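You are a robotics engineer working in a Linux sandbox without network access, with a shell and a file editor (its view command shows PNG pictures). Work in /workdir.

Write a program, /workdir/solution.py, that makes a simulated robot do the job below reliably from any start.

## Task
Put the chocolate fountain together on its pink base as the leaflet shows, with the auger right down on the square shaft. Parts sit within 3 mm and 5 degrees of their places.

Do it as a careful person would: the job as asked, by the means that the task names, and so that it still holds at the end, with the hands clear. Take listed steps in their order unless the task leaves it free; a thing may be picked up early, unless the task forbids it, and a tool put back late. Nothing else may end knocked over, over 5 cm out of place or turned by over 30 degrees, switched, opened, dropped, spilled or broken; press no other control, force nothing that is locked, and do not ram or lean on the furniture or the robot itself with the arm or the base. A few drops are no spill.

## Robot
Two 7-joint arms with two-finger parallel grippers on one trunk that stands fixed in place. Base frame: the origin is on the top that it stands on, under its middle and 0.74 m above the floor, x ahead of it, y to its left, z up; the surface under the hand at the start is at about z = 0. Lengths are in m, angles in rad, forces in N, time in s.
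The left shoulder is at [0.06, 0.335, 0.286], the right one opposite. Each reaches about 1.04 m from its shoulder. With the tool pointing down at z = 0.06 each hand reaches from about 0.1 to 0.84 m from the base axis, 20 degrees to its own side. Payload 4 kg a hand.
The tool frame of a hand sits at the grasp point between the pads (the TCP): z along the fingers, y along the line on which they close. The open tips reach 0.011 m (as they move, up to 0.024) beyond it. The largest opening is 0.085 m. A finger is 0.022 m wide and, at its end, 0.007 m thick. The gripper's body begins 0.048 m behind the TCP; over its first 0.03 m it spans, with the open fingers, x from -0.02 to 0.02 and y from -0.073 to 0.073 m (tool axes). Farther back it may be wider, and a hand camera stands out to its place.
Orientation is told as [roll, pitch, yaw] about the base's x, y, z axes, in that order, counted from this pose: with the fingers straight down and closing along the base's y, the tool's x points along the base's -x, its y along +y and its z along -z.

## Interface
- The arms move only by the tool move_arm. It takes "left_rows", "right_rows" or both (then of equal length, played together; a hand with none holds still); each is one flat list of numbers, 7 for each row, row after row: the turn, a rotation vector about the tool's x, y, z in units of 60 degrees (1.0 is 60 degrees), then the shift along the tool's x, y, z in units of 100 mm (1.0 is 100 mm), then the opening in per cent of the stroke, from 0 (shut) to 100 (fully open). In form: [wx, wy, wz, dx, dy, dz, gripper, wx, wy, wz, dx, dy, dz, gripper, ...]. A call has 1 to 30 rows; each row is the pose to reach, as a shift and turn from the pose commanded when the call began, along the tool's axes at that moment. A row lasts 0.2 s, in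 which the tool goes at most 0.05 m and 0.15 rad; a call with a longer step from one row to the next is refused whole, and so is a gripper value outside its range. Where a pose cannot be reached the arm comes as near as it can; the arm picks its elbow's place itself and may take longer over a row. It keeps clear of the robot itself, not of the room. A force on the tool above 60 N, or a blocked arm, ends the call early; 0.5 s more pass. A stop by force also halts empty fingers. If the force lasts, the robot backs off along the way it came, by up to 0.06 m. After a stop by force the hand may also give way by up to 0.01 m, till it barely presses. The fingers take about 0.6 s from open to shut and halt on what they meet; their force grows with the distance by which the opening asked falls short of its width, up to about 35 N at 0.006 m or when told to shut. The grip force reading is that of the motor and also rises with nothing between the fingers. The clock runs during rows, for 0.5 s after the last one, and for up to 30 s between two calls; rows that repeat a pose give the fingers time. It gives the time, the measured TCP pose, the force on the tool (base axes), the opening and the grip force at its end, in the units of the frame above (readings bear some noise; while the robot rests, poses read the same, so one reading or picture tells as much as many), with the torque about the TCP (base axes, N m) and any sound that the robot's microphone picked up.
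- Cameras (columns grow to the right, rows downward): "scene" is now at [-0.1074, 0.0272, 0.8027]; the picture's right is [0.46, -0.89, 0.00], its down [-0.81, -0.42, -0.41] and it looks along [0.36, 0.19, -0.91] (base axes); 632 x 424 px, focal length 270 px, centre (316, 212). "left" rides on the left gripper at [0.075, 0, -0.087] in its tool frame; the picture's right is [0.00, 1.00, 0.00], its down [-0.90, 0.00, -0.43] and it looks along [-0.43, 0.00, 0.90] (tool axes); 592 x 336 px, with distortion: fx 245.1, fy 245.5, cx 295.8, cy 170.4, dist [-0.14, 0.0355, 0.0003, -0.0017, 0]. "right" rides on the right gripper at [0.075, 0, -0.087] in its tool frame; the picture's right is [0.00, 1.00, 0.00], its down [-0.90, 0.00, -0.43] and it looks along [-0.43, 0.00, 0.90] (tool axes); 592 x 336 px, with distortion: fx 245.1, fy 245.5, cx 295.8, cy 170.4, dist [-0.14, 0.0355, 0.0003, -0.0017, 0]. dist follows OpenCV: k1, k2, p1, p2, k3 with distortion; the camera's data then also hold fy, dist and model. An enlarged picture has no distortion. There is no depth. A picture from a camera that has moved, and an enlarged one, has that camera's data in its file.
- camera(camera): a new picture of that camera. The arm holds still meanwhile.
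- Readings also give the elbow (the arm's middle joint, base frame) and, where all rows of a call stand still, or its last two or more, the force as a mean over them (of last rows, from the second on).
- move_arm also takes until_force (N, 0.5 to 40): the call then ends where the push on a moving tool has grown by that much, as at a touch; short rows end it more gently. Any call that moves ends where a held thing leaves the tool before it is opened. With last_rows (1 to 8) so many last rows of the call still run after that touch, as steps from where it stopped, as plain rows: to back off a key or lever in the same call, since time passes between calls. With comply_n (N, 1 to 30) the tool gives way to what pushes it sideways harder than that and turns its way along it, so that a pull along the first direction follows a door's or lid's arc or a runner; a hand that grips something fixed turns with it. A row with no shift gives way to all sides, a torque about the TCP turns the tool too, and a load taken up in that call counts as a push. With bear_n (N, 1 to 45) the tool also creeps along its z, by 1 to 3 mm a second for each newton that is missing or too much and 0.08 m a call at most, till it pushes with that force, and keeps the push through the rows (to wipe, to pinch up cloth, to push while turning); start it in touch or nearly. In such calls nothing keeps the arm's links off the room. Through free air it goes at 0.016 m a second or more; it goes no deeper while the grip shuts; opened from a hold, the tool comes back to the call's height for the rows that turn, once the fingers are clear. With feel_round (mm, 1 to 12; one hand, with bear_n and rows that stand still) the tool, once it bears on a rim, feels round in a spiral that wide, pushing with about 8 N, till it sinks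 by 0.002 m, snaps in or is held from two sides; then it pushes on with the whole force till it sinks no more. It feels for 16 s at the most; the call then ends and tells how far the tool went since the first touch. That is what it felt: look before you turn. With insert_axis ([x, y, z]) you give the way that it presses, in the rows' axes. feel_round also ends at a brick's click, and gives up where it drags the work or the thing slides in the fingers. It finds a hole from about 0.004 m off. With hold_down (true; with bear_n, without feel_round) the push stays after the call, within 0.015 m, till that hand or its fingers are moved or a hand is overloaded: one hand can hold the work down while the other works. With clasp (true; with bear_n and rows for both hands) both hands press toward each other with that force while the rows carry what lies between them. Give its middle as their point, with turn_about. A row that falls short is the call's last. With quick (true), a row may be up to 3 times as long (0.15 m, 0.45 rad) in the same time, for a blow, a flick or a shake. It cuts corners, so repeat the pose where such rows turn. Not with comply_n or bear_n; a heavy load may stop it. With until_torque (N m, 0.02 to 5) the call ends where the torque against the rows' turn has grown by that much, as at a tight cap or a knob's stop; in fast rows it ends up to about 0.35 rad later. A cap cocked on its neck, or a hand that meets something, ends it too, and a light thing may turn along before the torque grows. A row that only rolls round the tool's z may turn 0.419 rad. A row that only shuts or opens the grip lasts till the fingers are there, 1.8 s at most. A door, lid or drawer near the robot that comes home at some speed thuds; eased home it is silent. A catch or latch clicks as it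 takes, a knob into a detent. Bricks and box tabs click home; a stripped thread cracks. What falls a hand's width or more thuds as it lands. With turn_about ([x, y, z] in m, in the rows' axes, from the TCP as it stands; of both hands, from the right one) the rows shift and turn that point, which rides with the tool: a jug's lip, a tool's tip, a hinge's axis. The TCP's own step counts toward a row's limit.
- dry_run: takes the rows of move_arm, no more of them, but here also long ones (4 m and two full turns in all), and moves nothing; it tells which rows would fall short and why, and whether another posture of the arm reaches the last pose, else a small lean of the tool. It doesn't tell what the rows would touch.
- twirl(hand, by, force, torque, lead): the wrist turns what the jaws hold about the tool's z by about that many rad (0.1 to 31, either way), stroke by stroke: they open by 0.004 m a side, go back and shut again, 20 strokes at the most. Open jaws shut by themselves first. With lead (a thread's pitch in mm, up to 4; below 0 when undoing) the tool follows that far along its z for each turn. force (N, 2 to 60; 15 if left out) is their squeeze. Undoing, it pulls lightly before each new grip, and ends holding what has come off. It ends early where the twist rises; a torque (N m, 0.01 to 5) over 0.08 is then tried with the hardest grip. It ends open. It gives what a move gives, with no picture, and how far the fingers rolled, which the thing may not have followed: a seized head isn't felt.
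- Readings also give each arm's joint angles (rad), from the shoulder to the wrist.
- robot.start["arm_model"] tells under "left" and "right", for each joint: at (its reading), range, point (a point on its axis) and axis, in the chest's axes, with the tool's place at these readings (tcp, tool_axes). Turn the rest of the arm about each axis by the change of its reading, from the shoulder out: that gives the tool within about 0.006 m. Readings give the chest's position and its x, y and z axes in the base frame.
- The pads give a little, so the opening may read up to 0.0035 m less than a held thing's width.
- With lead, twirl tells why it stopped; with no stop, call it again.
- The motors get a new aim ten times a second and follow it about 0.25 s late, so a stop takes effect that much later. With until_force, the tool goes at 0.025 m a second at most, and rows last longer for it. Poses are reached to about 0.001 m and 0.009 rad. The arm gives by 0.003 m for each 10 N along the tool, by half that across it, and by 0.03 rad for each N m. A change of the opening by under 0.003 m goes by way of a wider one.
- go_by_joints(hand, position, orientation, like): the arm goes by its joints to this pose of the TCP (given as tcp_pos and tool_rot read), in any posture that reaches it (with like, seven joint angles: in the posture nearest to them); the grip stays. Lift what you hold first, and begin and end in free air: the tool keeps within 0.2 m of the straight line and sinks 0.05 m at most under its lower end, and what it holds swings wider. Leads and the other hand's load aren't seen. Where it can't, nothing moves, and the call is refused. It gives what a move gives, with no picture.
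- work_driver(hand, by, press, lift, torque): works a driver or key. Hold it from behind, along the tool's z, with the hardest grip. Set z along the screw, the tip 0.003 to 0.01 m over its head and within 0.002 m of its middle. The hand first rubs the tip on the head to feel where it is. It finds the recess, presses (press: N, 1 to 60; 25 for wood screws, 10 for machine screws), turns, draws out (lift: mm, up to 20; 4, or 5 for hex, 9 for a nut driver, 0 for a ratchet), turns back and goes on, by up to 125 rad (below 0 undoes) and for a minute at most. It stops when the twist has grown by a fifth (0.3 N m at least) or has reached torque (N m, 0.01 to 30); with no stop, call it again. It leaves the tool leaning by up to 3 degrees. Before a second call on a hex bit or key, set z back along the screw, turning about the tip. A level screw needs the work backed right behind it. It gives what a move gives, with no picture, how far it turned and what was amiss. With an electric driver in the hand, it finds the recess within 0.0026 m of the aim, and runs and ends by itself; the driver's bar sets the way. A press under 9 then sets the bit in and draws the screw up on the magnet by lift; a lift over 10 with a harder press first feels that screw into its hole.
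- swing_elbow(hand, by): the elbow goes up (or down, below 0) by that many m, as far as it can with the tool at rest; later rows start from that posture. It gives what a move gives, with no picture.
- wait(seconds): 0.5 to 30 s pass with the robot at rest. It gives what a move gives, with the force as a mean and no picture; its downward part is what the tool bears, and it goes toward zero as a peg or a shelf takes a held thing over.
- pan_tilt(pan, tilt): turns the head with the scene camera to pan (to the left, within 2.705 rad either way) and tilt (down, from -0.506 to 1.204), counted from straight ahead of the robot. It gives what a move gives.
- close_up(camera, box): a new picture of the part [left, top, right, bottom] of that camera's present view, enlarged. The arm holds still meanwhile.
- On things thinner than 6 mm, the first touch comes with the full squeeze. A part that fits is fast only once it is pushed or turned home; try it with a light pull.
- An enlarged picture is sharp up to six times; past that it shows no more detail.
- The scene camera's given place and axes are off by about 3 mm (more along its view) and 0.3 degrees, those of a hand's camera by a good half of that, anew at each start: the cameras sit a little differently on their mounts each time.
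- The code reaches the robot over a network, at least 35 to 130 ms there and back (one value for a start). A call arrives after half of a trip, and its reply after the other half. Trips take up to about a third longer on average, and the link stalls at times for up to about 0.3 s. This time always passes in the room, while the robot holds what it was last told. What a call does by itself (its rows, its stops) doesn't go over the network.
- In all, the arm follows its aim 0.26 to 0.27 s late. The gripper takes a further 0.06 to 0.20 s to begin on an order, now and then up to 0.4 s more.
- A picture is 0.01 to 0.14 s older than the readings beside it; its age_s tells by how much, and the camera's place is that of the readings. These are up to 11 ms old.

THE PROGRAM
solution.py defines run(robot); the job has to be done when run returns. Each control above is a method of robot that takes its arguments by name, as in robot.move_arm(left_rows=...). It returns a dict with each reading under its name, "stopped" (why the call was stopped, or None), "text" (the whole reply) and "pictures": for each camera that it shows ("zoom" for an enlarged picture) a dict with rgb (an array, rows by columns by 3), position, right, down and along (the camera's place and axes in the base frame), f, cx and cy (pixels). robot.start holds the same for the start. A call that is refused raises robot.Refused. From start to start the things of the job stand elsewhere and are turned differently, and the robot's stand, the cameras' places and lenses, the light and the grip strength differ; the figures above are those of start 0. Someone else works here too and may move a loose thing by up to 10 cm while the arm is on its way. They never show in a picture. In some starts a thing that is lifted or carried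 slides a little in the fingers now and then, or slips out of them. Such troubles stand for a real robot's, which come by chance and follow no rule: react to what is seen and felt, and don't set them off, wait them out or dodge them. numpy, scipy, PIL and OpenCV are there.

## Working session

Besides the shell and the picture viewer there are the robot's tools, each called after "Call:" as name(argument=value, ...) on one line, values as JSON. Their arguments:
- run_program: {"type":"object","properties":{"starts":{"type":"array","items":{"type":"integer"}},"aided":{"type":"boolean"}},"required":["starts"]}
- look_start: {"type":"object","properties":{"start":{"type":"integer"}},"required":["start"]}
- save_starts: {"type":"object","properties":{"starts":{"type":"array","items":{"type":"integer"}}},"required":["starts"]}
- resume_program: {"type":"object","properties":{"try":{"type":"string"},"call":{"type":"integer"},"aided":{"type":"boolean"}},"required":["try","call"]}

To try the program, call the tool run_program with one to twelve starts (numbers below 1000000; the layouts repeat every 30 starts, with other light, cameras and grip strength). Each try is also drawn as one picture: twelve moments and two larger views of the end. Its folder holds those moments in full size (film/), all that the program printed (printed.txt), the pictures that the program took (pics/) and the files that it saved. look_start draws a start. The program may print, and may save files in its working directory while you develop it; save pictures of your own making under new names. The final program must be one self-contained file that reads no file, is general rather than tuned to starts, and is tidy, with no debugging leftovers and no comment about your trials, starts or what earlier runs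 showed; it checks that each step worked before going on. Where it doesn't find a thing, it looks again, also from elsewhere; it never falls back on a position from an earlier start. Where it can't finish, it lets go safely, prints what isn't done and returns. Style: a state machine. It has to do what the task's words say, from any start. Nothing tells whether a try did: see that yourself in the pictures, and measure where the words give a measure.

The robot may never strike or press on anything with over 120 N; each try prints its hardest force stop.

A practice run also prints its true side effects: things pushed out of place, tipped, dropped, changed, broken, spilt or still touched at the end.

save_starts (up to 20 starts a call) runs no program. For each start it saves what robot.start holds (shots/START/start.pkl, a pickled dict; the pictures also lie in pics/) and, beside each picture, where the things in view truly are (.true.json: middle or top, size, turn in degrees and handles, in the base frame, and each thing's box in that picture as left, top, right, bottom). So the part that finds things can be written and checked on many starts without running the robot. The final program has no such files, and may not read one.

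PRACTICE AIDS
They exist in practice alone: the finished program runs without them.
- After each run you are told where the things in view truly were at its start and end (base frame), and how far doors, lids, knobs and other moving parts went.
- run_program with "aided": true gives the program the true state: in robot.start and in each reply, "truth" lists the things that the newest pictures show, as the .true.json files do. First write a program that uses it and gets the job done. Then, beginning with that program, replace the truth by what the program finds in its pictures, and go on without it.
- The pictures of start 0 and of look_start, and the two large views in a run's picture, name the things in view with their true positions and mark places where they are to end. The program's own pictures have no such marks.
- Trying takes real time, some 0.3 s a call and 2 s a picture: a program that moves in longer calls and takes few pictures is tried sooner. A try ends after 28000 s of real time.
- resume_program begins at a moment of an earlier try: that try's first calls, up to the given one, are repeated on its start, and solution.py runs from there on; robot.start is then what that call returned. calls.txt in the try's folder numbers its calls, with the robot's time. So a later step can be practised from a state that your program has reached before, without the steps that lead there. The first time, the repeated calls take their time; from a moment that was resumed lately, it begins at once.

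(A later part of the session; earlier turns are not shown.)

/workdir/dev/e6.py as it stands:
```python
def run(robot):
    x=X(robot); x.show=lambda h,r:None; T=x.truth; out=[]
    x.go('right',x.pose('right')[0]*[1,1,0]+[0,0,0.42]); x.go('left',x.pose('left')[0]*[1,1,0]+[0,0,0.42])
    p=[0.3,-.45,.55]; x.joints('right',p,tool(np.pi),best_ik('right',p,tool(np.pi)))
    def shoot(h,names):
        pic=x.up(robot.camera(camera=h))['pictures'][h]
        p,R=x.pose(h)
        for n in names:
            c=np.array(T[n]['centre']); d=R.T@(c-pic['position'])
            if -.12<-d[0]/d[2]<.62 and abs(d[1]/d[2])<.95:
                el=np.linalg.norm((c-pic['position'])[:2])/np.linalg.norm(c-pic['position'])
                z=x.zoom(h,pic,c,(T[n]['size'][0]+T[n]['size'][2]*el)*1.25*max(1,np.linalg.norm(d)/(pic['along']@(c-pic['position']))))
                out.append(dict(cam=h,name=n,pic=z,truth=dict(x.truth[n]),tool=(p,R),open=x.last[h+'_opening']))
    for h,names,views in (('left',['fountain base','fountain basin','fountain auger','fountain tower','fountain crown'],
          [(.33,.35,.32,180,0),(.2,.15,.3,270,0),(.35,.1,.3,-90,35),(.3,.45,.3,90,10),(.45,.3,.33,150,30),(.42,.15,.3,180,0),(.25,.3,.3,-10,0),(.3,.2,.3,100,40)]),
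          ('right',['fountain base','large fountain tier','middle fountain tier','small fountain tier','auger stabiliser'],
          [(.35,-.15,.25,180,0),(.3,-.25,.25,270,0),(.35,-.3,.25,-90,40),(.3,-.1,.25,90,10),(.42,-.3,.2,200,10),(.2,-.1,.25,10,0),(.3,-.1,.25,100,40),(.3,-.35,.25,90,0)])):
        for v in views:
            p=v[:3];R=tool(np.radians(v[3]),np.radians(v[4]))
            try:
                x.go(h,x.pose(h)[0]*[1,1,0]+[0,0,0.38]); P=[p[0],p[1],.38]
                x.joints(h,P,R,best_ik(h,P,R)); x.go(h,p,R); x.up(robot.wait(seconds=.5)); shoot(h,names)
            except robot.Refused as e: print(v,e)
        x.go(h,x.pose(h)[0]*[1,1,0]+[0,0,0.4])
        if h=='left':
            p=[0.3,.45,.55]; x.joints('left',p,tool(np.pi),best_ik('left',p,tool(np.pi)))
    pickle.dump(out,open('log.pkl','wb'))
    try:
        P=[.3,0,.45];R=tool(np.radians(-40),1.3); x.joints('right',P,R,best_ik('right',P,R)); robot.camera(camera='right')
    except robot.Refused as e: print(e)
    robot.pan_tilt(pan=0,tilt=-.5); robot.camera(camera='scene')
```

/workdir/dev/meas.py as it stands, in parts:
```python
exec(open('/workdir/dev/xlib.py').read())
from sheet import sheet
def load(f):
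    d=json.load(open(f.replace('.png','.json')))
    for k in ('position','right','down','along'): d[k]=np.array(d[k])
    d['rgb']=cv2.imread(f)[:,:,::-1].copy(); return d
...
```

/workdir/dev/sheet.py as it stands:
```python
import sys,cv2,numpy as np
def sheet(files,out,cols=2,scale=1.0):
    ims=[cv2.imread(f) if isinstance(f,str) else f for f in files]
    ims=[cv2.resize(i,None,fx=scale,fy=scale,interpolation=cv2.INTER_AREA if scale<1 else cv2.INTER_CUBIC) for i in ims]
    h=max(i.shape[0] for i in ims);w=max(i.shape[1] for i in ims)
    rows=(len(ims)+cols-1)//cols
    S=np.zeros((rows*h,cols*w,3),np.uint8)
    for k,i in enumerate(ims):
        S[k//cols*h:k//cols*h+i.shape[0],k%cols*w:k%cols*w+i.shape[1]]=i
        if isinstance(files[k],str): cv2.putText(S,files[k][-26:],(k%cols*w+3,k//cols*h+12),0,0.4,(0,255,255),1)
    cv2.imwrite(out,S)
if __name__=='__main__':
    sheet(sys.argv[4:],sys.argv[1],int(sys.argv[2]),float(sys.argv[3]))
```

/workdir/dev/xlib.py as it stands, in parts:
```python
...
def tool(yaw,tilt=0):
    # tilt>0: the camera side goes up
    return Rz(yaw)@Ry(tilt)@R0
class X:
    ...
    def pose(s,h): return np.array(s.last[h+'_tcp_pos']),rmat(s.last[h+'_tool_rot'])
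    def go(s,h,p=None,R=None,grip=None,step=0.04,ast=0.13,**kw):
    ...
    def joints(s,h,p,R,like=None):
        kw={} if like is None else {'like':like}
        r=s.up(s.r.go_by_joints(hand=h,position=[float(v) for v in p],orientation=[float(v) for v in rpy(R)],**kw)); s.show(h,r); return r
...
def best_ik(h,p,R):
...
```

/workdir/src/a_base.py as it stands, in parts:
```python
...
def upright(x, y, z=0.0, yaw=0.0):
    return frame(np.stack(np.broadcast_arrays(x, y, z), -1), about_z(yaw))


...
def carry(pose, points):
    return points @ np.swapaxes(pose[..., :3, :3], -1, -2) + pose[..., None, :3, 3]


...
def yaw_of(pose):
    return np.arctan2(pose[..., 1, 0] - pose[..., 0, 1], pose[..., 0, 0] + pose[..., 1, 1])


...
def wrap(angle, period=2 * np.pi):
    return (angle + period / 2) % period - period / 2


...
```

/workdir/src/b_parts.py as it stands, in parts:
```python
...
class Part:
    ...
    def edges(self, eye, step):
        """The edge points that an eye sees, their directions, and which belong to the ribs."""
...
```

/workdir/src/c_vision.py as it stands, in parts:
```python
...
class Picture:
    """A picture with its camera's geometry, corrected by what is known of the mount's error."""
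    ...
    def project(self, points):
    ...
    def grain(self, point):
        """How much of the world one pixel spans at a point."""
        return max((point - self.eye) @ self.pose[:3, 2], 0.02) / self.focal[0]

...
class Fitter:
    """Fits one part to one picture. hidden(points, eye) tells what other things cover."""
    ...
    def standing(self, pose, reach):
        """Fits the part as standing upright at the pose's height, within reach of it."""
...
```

View /workdir/start0/pics/000_scene.png

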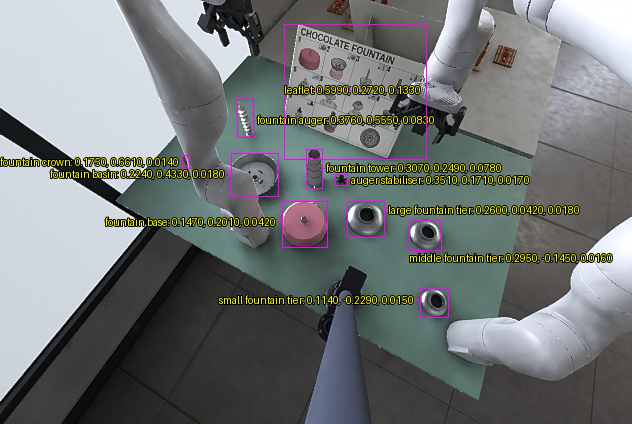

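```bash
cd /workdir && python -c "
import pickle,numpy as np,json
for s in (7,17):
    st=pickle.load(open(f'shots/{s}/start.pkl','rb'))
    print({k:v for k,v in st.items() if k not in ('pictures','text','arm_model','truth')})
    print(open(f'shots/{s}/pics/000_scene.true.json').read()[:300])
print(st['arm_model'])
print({k:(v if k!='rgb' else v.shape) for k,v in st['pictures']['scene'].items()})
print({k:(v if k!='rgb' else v.shape) for k,v in st['pictures']['left'].items()})
"; ls pics | head -50; cat runs/010_start7/calls.txt | cut -c1-300
```

```text
{'stopped': None, 'time': 0.0, 'left_tcp_pos': [0.4288, 0.1663, 0.3342], 'left_tool_rot': [0.0, 0.0, 0.0], 'left_force': [0.8, 0.3, 0.0], 'left_torque': [0.02, -0.02, -0.02], 'left_opening': 0.0851, 'left_grip_force': 0.1, 'left_joint angles': [0.059, 0.258, -0.469, 1.503, 0.117, 1.408, 2.608], 'left_elbow': [0.1683, 0.33, 0.6927], 'right_tcp_pos': [0.485, -0.2453, 0.2748], 'right_tool_rot': [0.0, -0.002, 0.0], 'right_force': [0.3, -0.3, -0.7], 'right_torque': [-0.01, 0.02, 0.0], 'right_opening': 0.0852, 'right_grip_force': 0.2, 'right_joint angles': [-0.487, 0.545, -1.093, 1.543, 0.49, 1.353, 2.487], 'right_elbow': [0.242, -0.4389, 0.6507], 'chest position': [-0.0, -0.0001, 0.2859], 'chest axes': [[1.0, 0.0, 0.0], [0.0, 1.0, 0.0], [0.0, 0.0, 1.0]], 'head pan, tilt': [-0.045, 1.101]}
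{"time_s": 0.0, "things": [{"name": "fountain base", "centre": [0.267, 0.04, 0.042], "size": [0.14, 0.14, 0.084], "yaw": -71.0, "tilt": 0, "foot_top_z": [0.0, 0.084], "box": [274, 198, 319, 243]}, {"name": "fountain basin", "centre": [0.22, 0.24, 0.018], "size": [0.164, 0.164, 0.036], "yaw": 90.0, "
{'stopped': None, 'time': 0.0, 'left_tcp_pos': [0.4096, 0.209, 0.2751], 'left_tool_rot': [0.0, 0.0, 0.0], 'left_force': [0.4, -0.6, 0.0], 'left_torque': [0.0, -0.02, -0.02], 'left_opening': 0.0849, 'left_grip_force': 0.0, 'left_joint angles': [-0.569, 0.463, -1.295, 1.733, 0.463, 1.304, 2.314], 'left_elbow': [0.2074, 0.4385, 0.6649], 'right_tcp_pos': [0.4203, -0.1868, 0.3123], 'right_tool_rot': [0.002, -0.002, 0.0], 'right_force': [-0.7, -0.2, 0.8], 'right_torque': [0.01, 0.0, -0.01], 'right_opening': 0.0853, 'right_grip_force': 0.0, 'right_joint angles': [-0.361, 0.344, -1.009, 1.595, 0.295, 1.365, 2.459], 'right_elbow': [0.1864, -0.3859, 0.6801], 'chest position': [-0.0001, 0.0, 0.2856], 'chest axes': [[1.0, 0.0, 0.0], [0.0, 1.0, 0.0], [0.0, 0.0, 1.0]], 'head pan, tilt': [0.079, 1.154]}
{"time_s": 0.0, "things": [{"name": "fountain base", "centre": [0.302, 0.013, 0.042], "size": [0.14, 0.14, 0.084], "yaw": 85.0, "tilt": 0, "foot_top_z": [0.0, 0.084], "box": [302, 171, 348, 218]}, {"name": "fountain basin", "centre": [0.22, 0.228, 0.018], "size": [0.164, 0.164, 0.036], "yaw": -78.0,
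{'left': {'at': [-0.56828, 0.46269, -1.29486, 1.73294, 0.46164, 1.30324, 2.31466], 'range': [[-3.05433, 3.05433], [-2.19911, 2.19911], [-3.05433, 3.05433], [0.03491, 2.53073], [-3.05433, 3.05433], [-2.04204, 2.04204], [-3.05433, 3.05433]], 'point': [[0.06, 0.33, -0.1283], [0.0571, 0.3345, 0.0], [0.1328, 0.3904, 0.1883], [0.2083, 0.4366, 0.3793], [0.3407, 0.2842, 0.3269], [0.4098, 0.209, 0.2989], [0.4096, 0.2089, 0.1315]], 'axis': [[0.0, 0.0, -1.0], [-0.5382, 0.8428, 0.0], [0.3762, 0.2402, 0.8949], [0.5791, 0.693, -0.4294], [0.6531, -0.7096, -0.2644], [0.7358, 0.6772, 0.0002], [0.0001, 0.0001, -1.0]], 'slides': [False, False, False, False, False, False, False], 'tcp': [0.4097, 0.2089, -0.0106], 'tool_axes': [[-1.0, -0.0001, -0.0001], [-0.0001, 1.0, 0.0001], [0.0001, 0.0001, -1.0]]}, 'right': {'at': [-0.36181, 0.34366, -1.0095, 1.59593, 0.29548, 1.36502, 2.45934], 'range': [[-3.05433, 3.05433], [-2.19911, 2.19911], [-3.05433, 3.05433], [0.03491, 2.53073], [-3.05433, 3.05433], [-2.04204, 2.04204], [-3.05433, 3.05433]], 'point': [[0.06, -0.33, -0.1283], [0.0581, -0.335, 0.0], [0.1221, -0.3661, 0.1981], [0.1849, -0.3862, 0.398], [0.3398, -0.2526, 0.3575], [0.4202, -0.1871, 0.3361], [0.4203, -0.1868, 0.1686]], 'axis': [[0.0, 0.0, 1.0], [0.354, 0.9352, 0.0], [-0.3151, 0.1193, -0.9415], [-0.557, 0.78, 0.2852], [-0.7602, -0.6171, 0.2029], [-0.6302, 0.7764, 0.0001], [-0.001, -0.0009, 1.0]], 'slides': [False, False, False, False, False, False, False], 'tcp': [0.4204, -0.1867, 0.0266], 'tool_axes': [[-1.0, 0.0004, -0.001], [0.0004, 1.0, 0.0009], [0.001, 0.0009, -1.0]]}}
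{'position': array([-0.1008,  0.0047,  0.8027]), 'right': array([ 0.0782, -0.9969,  0.    ]), 'down': array([-0.9112, -0.0715, -0.4057]), 'along': array([ 0.4045,  0.0317, -0.914 ]), 'f': 294.0, 'cx': 316.0, 'cy': 212.0, 'age_s': 0.047, 'rgb': (424, 632, 3)}
{'position': array([0.3352, 0.208 , 0.3629]), 'right': array([-6.0e-04,  1.0e+00, -2.3e-03]), 'down': array([0.9033, 0.0015, 0.4291]), 'along': array([ 0.4291, -0.0017, -0.9033]), 'f': 245.1, 'cx': 295.8, 'cy': 170.4, 'fy': 245.5, 'dist': array([-0.14  ,  0.0355,  0.0003, -0.0017,  0.    ]), 'model': 'radial', 'age_s': 0.021, 'rgb': (336, 592, 3)}
a.png
b.png
1 1.5 s move_arm
2 2.7 s move_arm
```

```bash
cd /workdir && python - <<'E'
s=open('dev/e6.py').read()
s=s.replace("    p=[0.3,-.45,.55]; x.joints('right',p,tool(np.pi),best_ik('right',p,tool(np.pi)))\n","    x.go('right',[0.35,-.45,.45])\n")
s=s.replace("            p=[0.3,.45,.55]; x.joints('left',p,tool(np.pi),best_ik('left',p,tool(np.pi)))\n","            x.go('left',[0.35,.48,.42])\n")
s=s.replace("""                x.joints(h,P,R,best_ik(h,P,R)); x.go(h,p,R)""","""                jump(x,h,P,R); x.go(h,p,R)""")
s=s.replace("def run(robot):","""def jump(x,h,P,R):
    try: x.joints(h,P,R,best_ik(h,P,R))
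    except x.r.Refused as e:
        print('refused',h,P,str(e)[:200]); x.joints(h,P,R)
def run(robot):""")
open('dev/e6.py','w').write(s)
E
cat dev/xlib.py dev/e6.py > solution.py
```

```text
(no output)
```

Call:
run_program(starts=[7,17], aided=true)

```text
start 7: the program ran to its end; ended at 222 s after 130 calls; force stops 0; side effects: none; picture: runs/011_start7/film.png
truly, at the start (base frame, m): fountain base middle [0.267, 0.04, 0.042], turned -71.0 degrees; fountain basin middle [0.22, 0.24, 0.018], turned 90.0 degrees; fountain auger middle [0.353, 0.459, 0.083], turned -119.0 degrees; fountain tower middle [0.202, 0.405, 0.078], turned 122.0 degrees; large fountain tier middle [0.213, -0.183, 0.018], turned 134.0 degrees; middle fountain tier middle [0.433, -0.224, 0.016], turned -98.0 degrees; small fountain tier middle [0.235, -0.462, 0.015], turned -73.0 degrees; fountain crown middle [0.417, 0.04, 0.014], turned -147.0 degrees; auger stabiliser middle [0.354, -0.1, 0.017], turned 153.0 degrees; leaflet middle [0.577, 0.068, 0.133], turned -91.0 degrees
truly, at the end (base frame, m): fountain base middle [0.267, 0.04, 0.042], turned -71.0 degrees; fountain basin middle [0.22, 0.24, 0.018], turned 90.0 degrees; fountain auger middle [0.353, 0.459, 0.083], turned -119.0 degrees; fountain tower middle [0.202, 0.405, 0.078], turned 122.0 degrees; large fountain tier middle [0.213, -0.183, 0.018], turned 134.0 degrees; middle fountain tier middle [0.433, -0.224, 0.016], turned -98.0 degrees; small fountain tier middle [0.235, -0.462, 0.015], turned -73.0 degrees; fountain crown middle [0.417, 0.04, 0.014], turned -147.0 degrees; auger stabiliser middle [0.354, -0.1, 0.017], turned 153.0 degrees

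start 17: the program ran to its end; ended at 221 s after 129 calls; force stops 0; side effects: none; picture: runs/011_start17/film.png
truly, at the start (base frame, m): fountain base middle [0.302, 0.013, 0.042], turned 85.0 degrees; fountain basin middle [0.22, 0.228, 0.018], turned -78.0 degrees; fountain auger middle [0.202, 0.412, 0.083], turned -116.0 degrees; fountain tower middle [0.392, 0.427, 0.078], turned -178.0 degrees; large fountain tier middle [0.121, -0.15, 0.018], turned 7.0 degrees; middle fountain tier middle [0.506, -0.336, 0.016], turned 179.0 degrees; small fountain tier middle [0.302, -0.151, 0.015], turned -93.0 degrees; fountain crown middle [0.375, 0.296, 0.014], turned -60.0 degrees; auger stabiliser middle [0.403, -0.133, 0.017], turned -44.0 degrees; leaflet middle [0.561, 0.022, 0.133], turned -92.0 degrees
truly, at the end (base frame, m): fountain base middle [0.302, 0.013, 0.042], turned 85.0 degrees; fountain basin middle [0.22, 0.228, 0.018], turned -78.0 degrees; fountain auger middle [0.202, 0.412, 0.083], turned -116.0 degrees; fountain tower middle [0.392, 0.427, 0.078], turned -178.0 degrees; large fountain tier middle [0.121, -0.15, 0.018], turned 7.0 degrees; middle fountain tier middle [0.506, -0.336, 0.016], turned 179.0 degrees; small fountain tier middle [0.302, -0.151, 0.015], turned -93.0 degrees; fountain crown middle [0.375, 0.296, 0.014], turned -60.0 degrees; auger stabiliser middle [0.403, -0.133, 0.017], turned -44.0 degrees; leaflet middle [0.561, 0.022, 0.133], turned -92.0 degrees
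```

```bash
cd /workdir && cat runs/011_start7/printed.txt runs/011_start17/printed.txt; ls runs/011_start7/pics | tail -8; cat > dev/build.sh <<'E'
#!/bin/sh
cd /workdir && cat src/*.py > dev/full.py && python -m py_compile dev/full.py
E
chmod +x dev/build.sh; dev/build.sh; python -c "
import pickle,sys,collections
sys.path.insert(0,'dev')
from sheet import sheet
D=pickle.load(open('runs/011_start7/log.pkl','rb'))+pickle.load(open('runs/011_start17/log.pkl','rb'))
print(collections.Counter(d['name'] for d in D)); print({k:(v if k!='rgb' else v.shape) for k,v in D[0]['pic'].items()})
import glob
sheet(sorted(glob.glob('runs/011_start7/pics/*.png'))[-2:]+sorted(glob.glob('runs/011_start17/pics/*.png'))[-2:],'pics/a.png',2,1)
"
```

```text
142_right.json
142_right.png
143_zoom.json
143_zoom.png
147_right.json
147_right.png
149_scene.json
149_scene.png
Counter({'fountain base': 15, 'fountain crown': 10, 'middle fountain tier': 10, 'large fountain tier': 9, 'fountain basin': 8, 'auger stabiliser': 8, 'fountain tower': 7, 'small fountain tier': 7, 'fountain auger': 5})
{'position': array([0.4062, 0.3518, 0.4071]), 'right': array([ 0.0057, -1.    , -0.0016]), 'down': array([-0.9024, -0.0059,  0.431 ]), 'along': array([-0.431 , -0.001 , -0.9024]), 'f': 354.7, 'cx': 83.7, 'cy': 197.4, 'age_s': 0.035, 'rgb': (335, 592, 3)}
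```

View /workdir/pics/a.png

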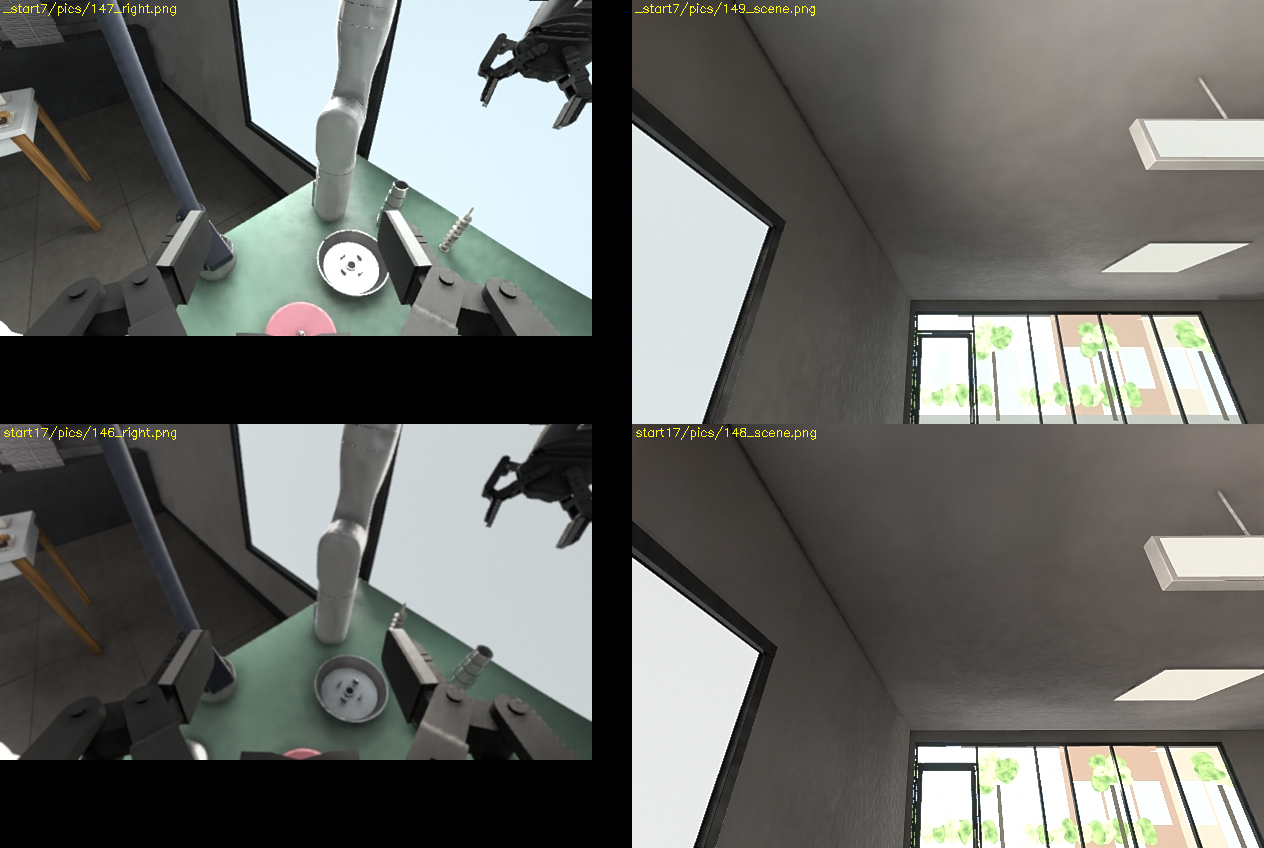

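```bash
cd /workdir && cat > dev/vlib.py <<'E'
import sys,pickle,time,json,glob
sys.path.insert(0,'/workdir/dev')
from full import *
from sheet import sheet
np.set_printoptions(precision=3,suppress=True,linewidth=170)
NAMES={'fountain base':BASE,'fountain basin':BASIN,'fountain auger':AUGER,'fountain tower':TOWER,'large fountain tier':LARGE,'middle fountain tier':MIDDLE,'small fountain tier':SMALL,'fountain crown':CROWN,'auger stabiliser':STABILISER}
def nothing(p,e): return np.zeros(len(p),bool)
def tpose(t): return upright(t['centre'][0],t['centre'][1],0,t['yaw']*DEG)
def draw(pic,part,pose,S=2,size=None,step=1.5*MM,fit=None,dots=True,gamma=1):
    pts,ways,rib=part.edges(carry(np.linalg.inv(pose),pic.eye[None])[0],step)
    px=pic.project(carry(pose,pts))
    lo=px.min(0)-8; hi=px.max(0)+8
    if size: S=size/(hi-lo).max()
    M=np.array([[S,0,-lo[0]*S],[0,S,-lo[1]*S]])
    im=cv2.warpAffine(np.ascontiguousarray(pic.rgb[:,:,::-1]),M,tuple(((hi-lo)*S).astype(int).tolist()),flags=cv2.INTER_CUBIC)
    if gamma!=1: im=(255*(im/255.)**(1/gamma)).astype(np.uint8)
    if dots:
        for p,r in zip((px-lo)*S,rib): cv2.circle(im,tuple((p*16).astype(int).tolist()),10,(0,255,255) if r else (0,0,255),-1,cv2.LINE_AA,4)
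    return im
def label(im,s,y=12):
    cv2.putText(im,s,(3,y),0,.42,(0,0,0),3); cv2.putText(im,s,(3,y),0,.42,(255,255,255),1); return im
E
cat > dev/t1.py <<'E'
from vlib import *
D=[dict(d,s=s) for s in (7,17) for d in pickle.load(open(f'runs/011_start{s}/log.pkl','rb'))]
ims={}
for i,d in enumerate(D):
    part=NAMES[d['name']]; pic=Picture(d['pic'],np.zeros(6)); T=tpose(d['truth'])
    t=time.time(); f=Fitter(pic,part,T,nothing).standing(T,.008); t=time.time()-t
    e=(f.pose[:2,3]-T[:2,3])/MM; dy=wrap(yaw_of(f.pose)-yaw_of(T),part.period or 1e-9)/DEG
    print(i,d['s'],d['cam'],part.name,e,f'dyaw {dy:.1f} match {f.match:.2f} rib {f.rib_match:.2f} cover {f.cover:.2f} grain {pic.grain(T[:3,3])/MM:.2f} t {t:.2f}')
    ims.setdefault(part.name,[]).append(label(draw(pic,part,f.pose,size=400),f'{i} {f.match:.2f}'))
for n,v in ims.items(): sheet(v[:12],f'pics/f_{n.split()[0]}.png',4)
E
python dev/t1.py | sort -k4,4 -s
```

```text
2 7 left auger [ 0.22  -0.534] dyaw 50.1 match 0.56 rib 0.54 cover 1.00 grain 0.47 t 1.30
10 7 left auger [-0.256  0.93 ] dyaw 43.5 match 0.65 rib 0.67 cover 1.00 grain 0.34 t 1.39
16 7 left auger [1.625 3.094] dyaw 54.2 match 0.48 rib 0.43 cover 1.00 grain 0.74 t 1.20
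48 17 left auger [ 1.384 -1.098] dyaw 23.0 match 0.61 rib 0.59 cover 1.00 grain 0.42 t 1.30
57 17 left auger [ 0.568 -3.373] dyaw 4.5 match 0.52 rib 0.51 cover 1.00 grain 0.51 t 1.24
0 7 left base [ 1.306 -1.967] dyaw 2.6 match 0.46 rib 0.39 cover 1.00 grain 1.21 t 2.23
5 7 left base [ 2.64  -1.378] dyaw 2.6 match 0.32 rib 0.27 cover 1.00 grain 0.82 t 1.96
14 7 left base [ 2.429 -0.195] dyaw 0.0 match 0.34 rib 0.23 cover 1.00 grain 1.11 t 2.07
18 7 left base [-1.274  0.485] dyaw -3.2 match 0.38 rib 0.21 cover 1.00 grain 0.79 t 2.15
20 7 right base [-2.598  0.359] dyaw 3.0 match 0.39 rib 0.40 cover 1.00 grain 1.07 t 2.39
25 7 right base [ 0.46  -3.427] dyaw -5.8 match 0.46 rib 0.57 cover 1.00 grain 1.12 t 2.70
34 7 right base [3.31  2.291] dyaw -2.4 match 0.39 rib 0.33 cover 1.00 grain 0.96 t 1.95
40 17 left base [-1.74  -3.776] dyaw 3.2 match 0.41 rib 0.35 cover 1.00 grain 1.28 t 2.00
44 17 left base [ 0.18 -3.87] dyaw 6.1 match 0.34 rib 0.27 cover 1.00 grain 0.87 t 1.90
51 17 left base [ 0.144 -0.337] dyaw 0.5 match 0.49 rib 0.56 cover 1.00 grain 1.19 t 2.00
52 17 left base [-0.503 -1.082] dyaw -0.6 match 0.40 rib 0.61 cover 1.00 grain 0.92 t 2.02
55 17 left base [-0.028 -2.254] dyaw 8.6 match 0.54 rib 0.46 cover 1.00 grain 1.15 t 2.53
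59 17 left base [ 1.233 -3.263] dyaw 3.7 match 0.40 rib 0.25 cover 1.00 grain 0.80 t 2.03
60 17 right base [-0.357 -1.353] dyaw 18.1 match 0.47 rib 0.43 cover 1.00 grain 1.02 t 1.90
66 17 right base [0.424 1.419] dyaw 2.5 match 0.42 rib 0.49 cover 1.00 grain 1.07 t 2.10
1 7 left basin [ 2.059 -1.666] dyaw 1.2 match 0.43 rib 0.24 cover 1.00 grain 0.79 t 0.97
6 7 left basin [ 2.191 -1.198] dyaw 0.1 match 0.31 rib 0.36 cover 0.90 grain 0.83 t 0.65
8 7 left basin [ 2.339 -1.929] dyaw 0.8 match 0.35 rib 0.25 cover 1.00 grain 0.83 t 0.69
15 7 left basin [-0.107  0.794] dyaw 0.7 match 0.34 rib 0.34 cover 1.00 grain 0.80 t 0.81
41 17 left basin [0.541 0.234] dyaw 0.5 match 0.44 rib 0.26 cover 1.00 grain 0.81 t 0.70
45 17 left basin [ 0.459 -0.863] dyaw 0.0 match 0.27 rib 0.41 cover 0.98 grain 0.81 t 0.10
46 17 left basin [ 0.079 -2.385] dyaw -2.1 match 0.32 rib 0.24 cover 1.00 grain 0.81 t 0.75
56 17 left basin [-0.93  -1.692] dyaw 1.8 match 0.36 rib 0.18 cover 1.00 grain 0.81 t 0.77
4 7 left crown [ 2.099 -0.54 ] dyaw 0.0 match 0.35 rib 0.00 cover 1.00 grain 0.50 t 0.09
7 7 left crown [1.671 1.421] dyaw 0.0 match 0.38 rib 0.00 cover 1.00 grain 0.35 t 0.07
12 7 left crown [ 0.051 -0.769] dyaw 0.0 match 0.39 rib 0.00 cover 1.00 grain 0.35 t 0.10
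13 7 left crown [ 1.441 -2.454] dyaw 0.0 match 0.45 rib 0.00 cover 1.00 grain 0.29 t 0.10
19 7 left crown [-1.     1.456] dyaw 0.0 match 0.40 rib 0.00 cover 1.00 grain 0.27 t 0.09
43 17 left crown [ 0.539 -1.878] dyaw 0.0 match 0.46 rib 0.00 cover 1.00 grain 0.27 t 0.06
47 17 left crown [-0.441 -3.273] dyaw 0.0 match 0.40 rib 0.00 cover 1.00 grain 0.27 t 0.07
50 17 left crown [-0.243 -1.948] dyaw 0.0 match 0.39 rib 0.00 cover 1.00 grain 0.34 t 0.07
54 17 left crown [ 0.022 -2.191] dyaw 0.0 match 0.37 rib 0.00 cover 1.00 grain 0.30 t 0.10
58 17 left crown [-0.848 -2.476] dyaw 0.0 match 0.40 rib 0.00 cover 1.00 grain 0.26 t 0.10
23 7 right large tier [-0.41 -1.3 ] dyaw 0.0 match 0.47 rib 0.00 cover 1.00 grain 0.63 t 0.08
26 7 right large tier [ 0.269 -2.651] dyaw 0.0 match 0.58 rib 0.00 cover 1.00 grain 0.61 t 0.07
29 7 right large tier [-0.064  1.918] dyaw 0.0 match 0.53 rib 0.00 cover 1.00 grain 0.63 t 0.08
35 7 right large tier [1.472 0.635] dyaw 0.0 match 0.55 rib 0.00 cover 1.00 grain 0.59 t 0.05
36 7 right large tier [-0.349  3.104] dyaw 0.0 match 0.55 rib 0.00 cover 1.00 grain 0.56 t 0.06
63 17 right large tier [-0.924  0.926] dyaw 0.0 match 0.54 rib 0.00 cover 0.94 grain 0.75 t 0.05
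67 17 right large tier [-0.843 -0.155] dyaw 0.0 match 0.55 rib 0.00 cover 1.00 grain 0.74 t 0.05
70 17 right large tier [-2.712 -2.393] dyaw 0.0 match 0.59 rib 0.00 cover 1.00 grain 0.71 t 0.07
75 17 right large tier [-2.354 -0.67 ] dyaw 0.0 match 0.37 rib 0.00 cover 1.00 grain 0.60 t 0.06
21 7 right middle tier [-1.758 -0.104] dyaw 0.0 match 0.49 rib 0.00 cover 1.00 grain 0.52 t 0.08
24 7 right middle tier [ 0.581 -1.777] dyaw 0.0 match 0.49 rib 0.00 cover 1.00 grain 0.55 t 0.08
27 7 right middle tier [ 0.043 -2.849] dyaw 0.0 match 0.55 rib 0.00 cover 1.00 grain 0.44 t 0.06
30 7 right middle tier [0.309 1.804] dyaw 0.0 match 0.69 rib 0.00 cover 1.00 grain 0.58 t 0.07
32 7 right middle tier [-1.669 -0.661] dyaw 0.0 match 0.41 rib 0.00 cover 1.00 grain 0.47 t 0.06
37 7 right middle tier [-0.69   2.624] dyaw 0.0 match 0.72 rib 0.00 cover 1.00 grain 0.48 t 0.06
64 17 right middle tier [1.937 0.079] dyaw 0.0 match 0.50 rib 0.00 cover 1.00 grain 0.61 t 0.05
73 17 right middle tier [ 1.501 -0.893] dyaw 0.0 match 0.42 rib 0.00 cover 1.00 grain 0.49 t 0.06
77 17 right middle tier [ 0.439 -3.348] dyaw 0.0 match 0.48 rib 0.00 cover 1.00 grain 0.62 t 0.08
78 17 right middle tier [-0.283 -1.376] dyaw 0.0 match 0.49 rib 0.00 cover 1.00 grain 0.62 t 0.06
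38 7 right small tier [-0.694  2.665] dyaw 0.0 match 0.57 rib 0.00 cover 1.00 grain 0.50 t 0.05
39 7 right small tier [0.241 1.467] dyaw 0.0 match 0.38 rib 0.00 cover 1.00 grain 0.42 t 0.05
61 17 right small tier [ 1.069 -2.502] dyaw 0.0 match 0.40 rib 0.00 cover 1.00 grain 0.33 t 0.05
65 17 right small tier [0.672 1.148] dyaw 0.0 match 0.41 rib 0.00 cover 1.00 grain 0.37 t 0.05
68 17 right small tier [ 0.375 -0.608] dyaw 0.0 match 0.52 rib 0.00 cover 1.00 grain 0.35 t 0.06
71 17 right small tier [-1.6   -2.548] dyaw 0.0 match 0.38 rib 0.00 cover 1.00 grain 0.31 t 0.07
76 17 right small tier [-1.379 -0.359] dyaw 0.0 match 0.41 rib 0.00 cover 1.00 grain 0.35 t 0.07
22 7 right stabiliser [-1.674  0.149] dyaw 0.5 match 0.64 rib 0.69 cover 1.00 grain 0.22 t 0.30
28 7 right stabiliser [ 0.989 -2.311] dyaw 0.3 match 0.75 rib 0.80 cover 1.00 grain 0.25 t 0.29
31 7 right stabiliser [0.544 2.224] dyaw 0.2 match 0.80 rib 0.81 cover 1.00 grain 0.21 t 0.25
33 7 right stabiliser [-2.184  0.019] dyaw 0.4 match 0.73 rib 0.78 cover 1.00 grain 0.38 t 0.28
62 17 right stabiliser [ 1.237 -2.614] dyaw 0.7 match 0.77 rib 0.81 cover 1.00 grain 0.21 t 0.24
69 17 right stabiliser [ 1.23  -0.618] dyaw 0.6 match 0.71 rib 0.72 cover 1.00 grain 0.24 t 0.24
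72 17 right stabiliser [-0.889 -2.789] dyaw 0.7 match 0.68 rib 0.76 cover 1.00 grain 0.24 t 0.24
74 17 right stabiliser [ 0.393 -1.06 ] dyaw 0.7 match 0.64 rib 0.71 cover 1.00 grain 0.33 t 0.23
3 7 left tower [-0.464 -1.46 ] dyaw 40.6 match 0.40 rib 0.18 cover 1.00 grain 0.62 t 0.99
9 7 left tower [0.672 0.878] dyaw 41.7 match 0.55 rib 0.30 cover 0.89 grain 0.99 t 0.68
11 7 left tower [-1.407  0.102] dyaw -44.6 match 0.41 rib 0.30 cover 1.00 grain 0.52 t 2.16
17 7 left tower [0.528 1.68 ] dyaw 36.5 match 0.45 rib 0.38 cover 1.00 grain 0.60 t 2.02
42 17 left tower [-1.104  0.285] dyaw 26.7 match 0.43 rib 0.39 cover 1.00 grain 0.50 t 1.92
49 17 left tower [ 1.473 -0.334] dyaw 23.9 match 0.47 rib 0.30 cover 1.00 grain 0.49 t 2.04
53 17 left tower [-0.013 -0.288] dyaw -29.8 match 0.52 rib 0.46 cover 1.00 grain 1.08 t 0.93
```

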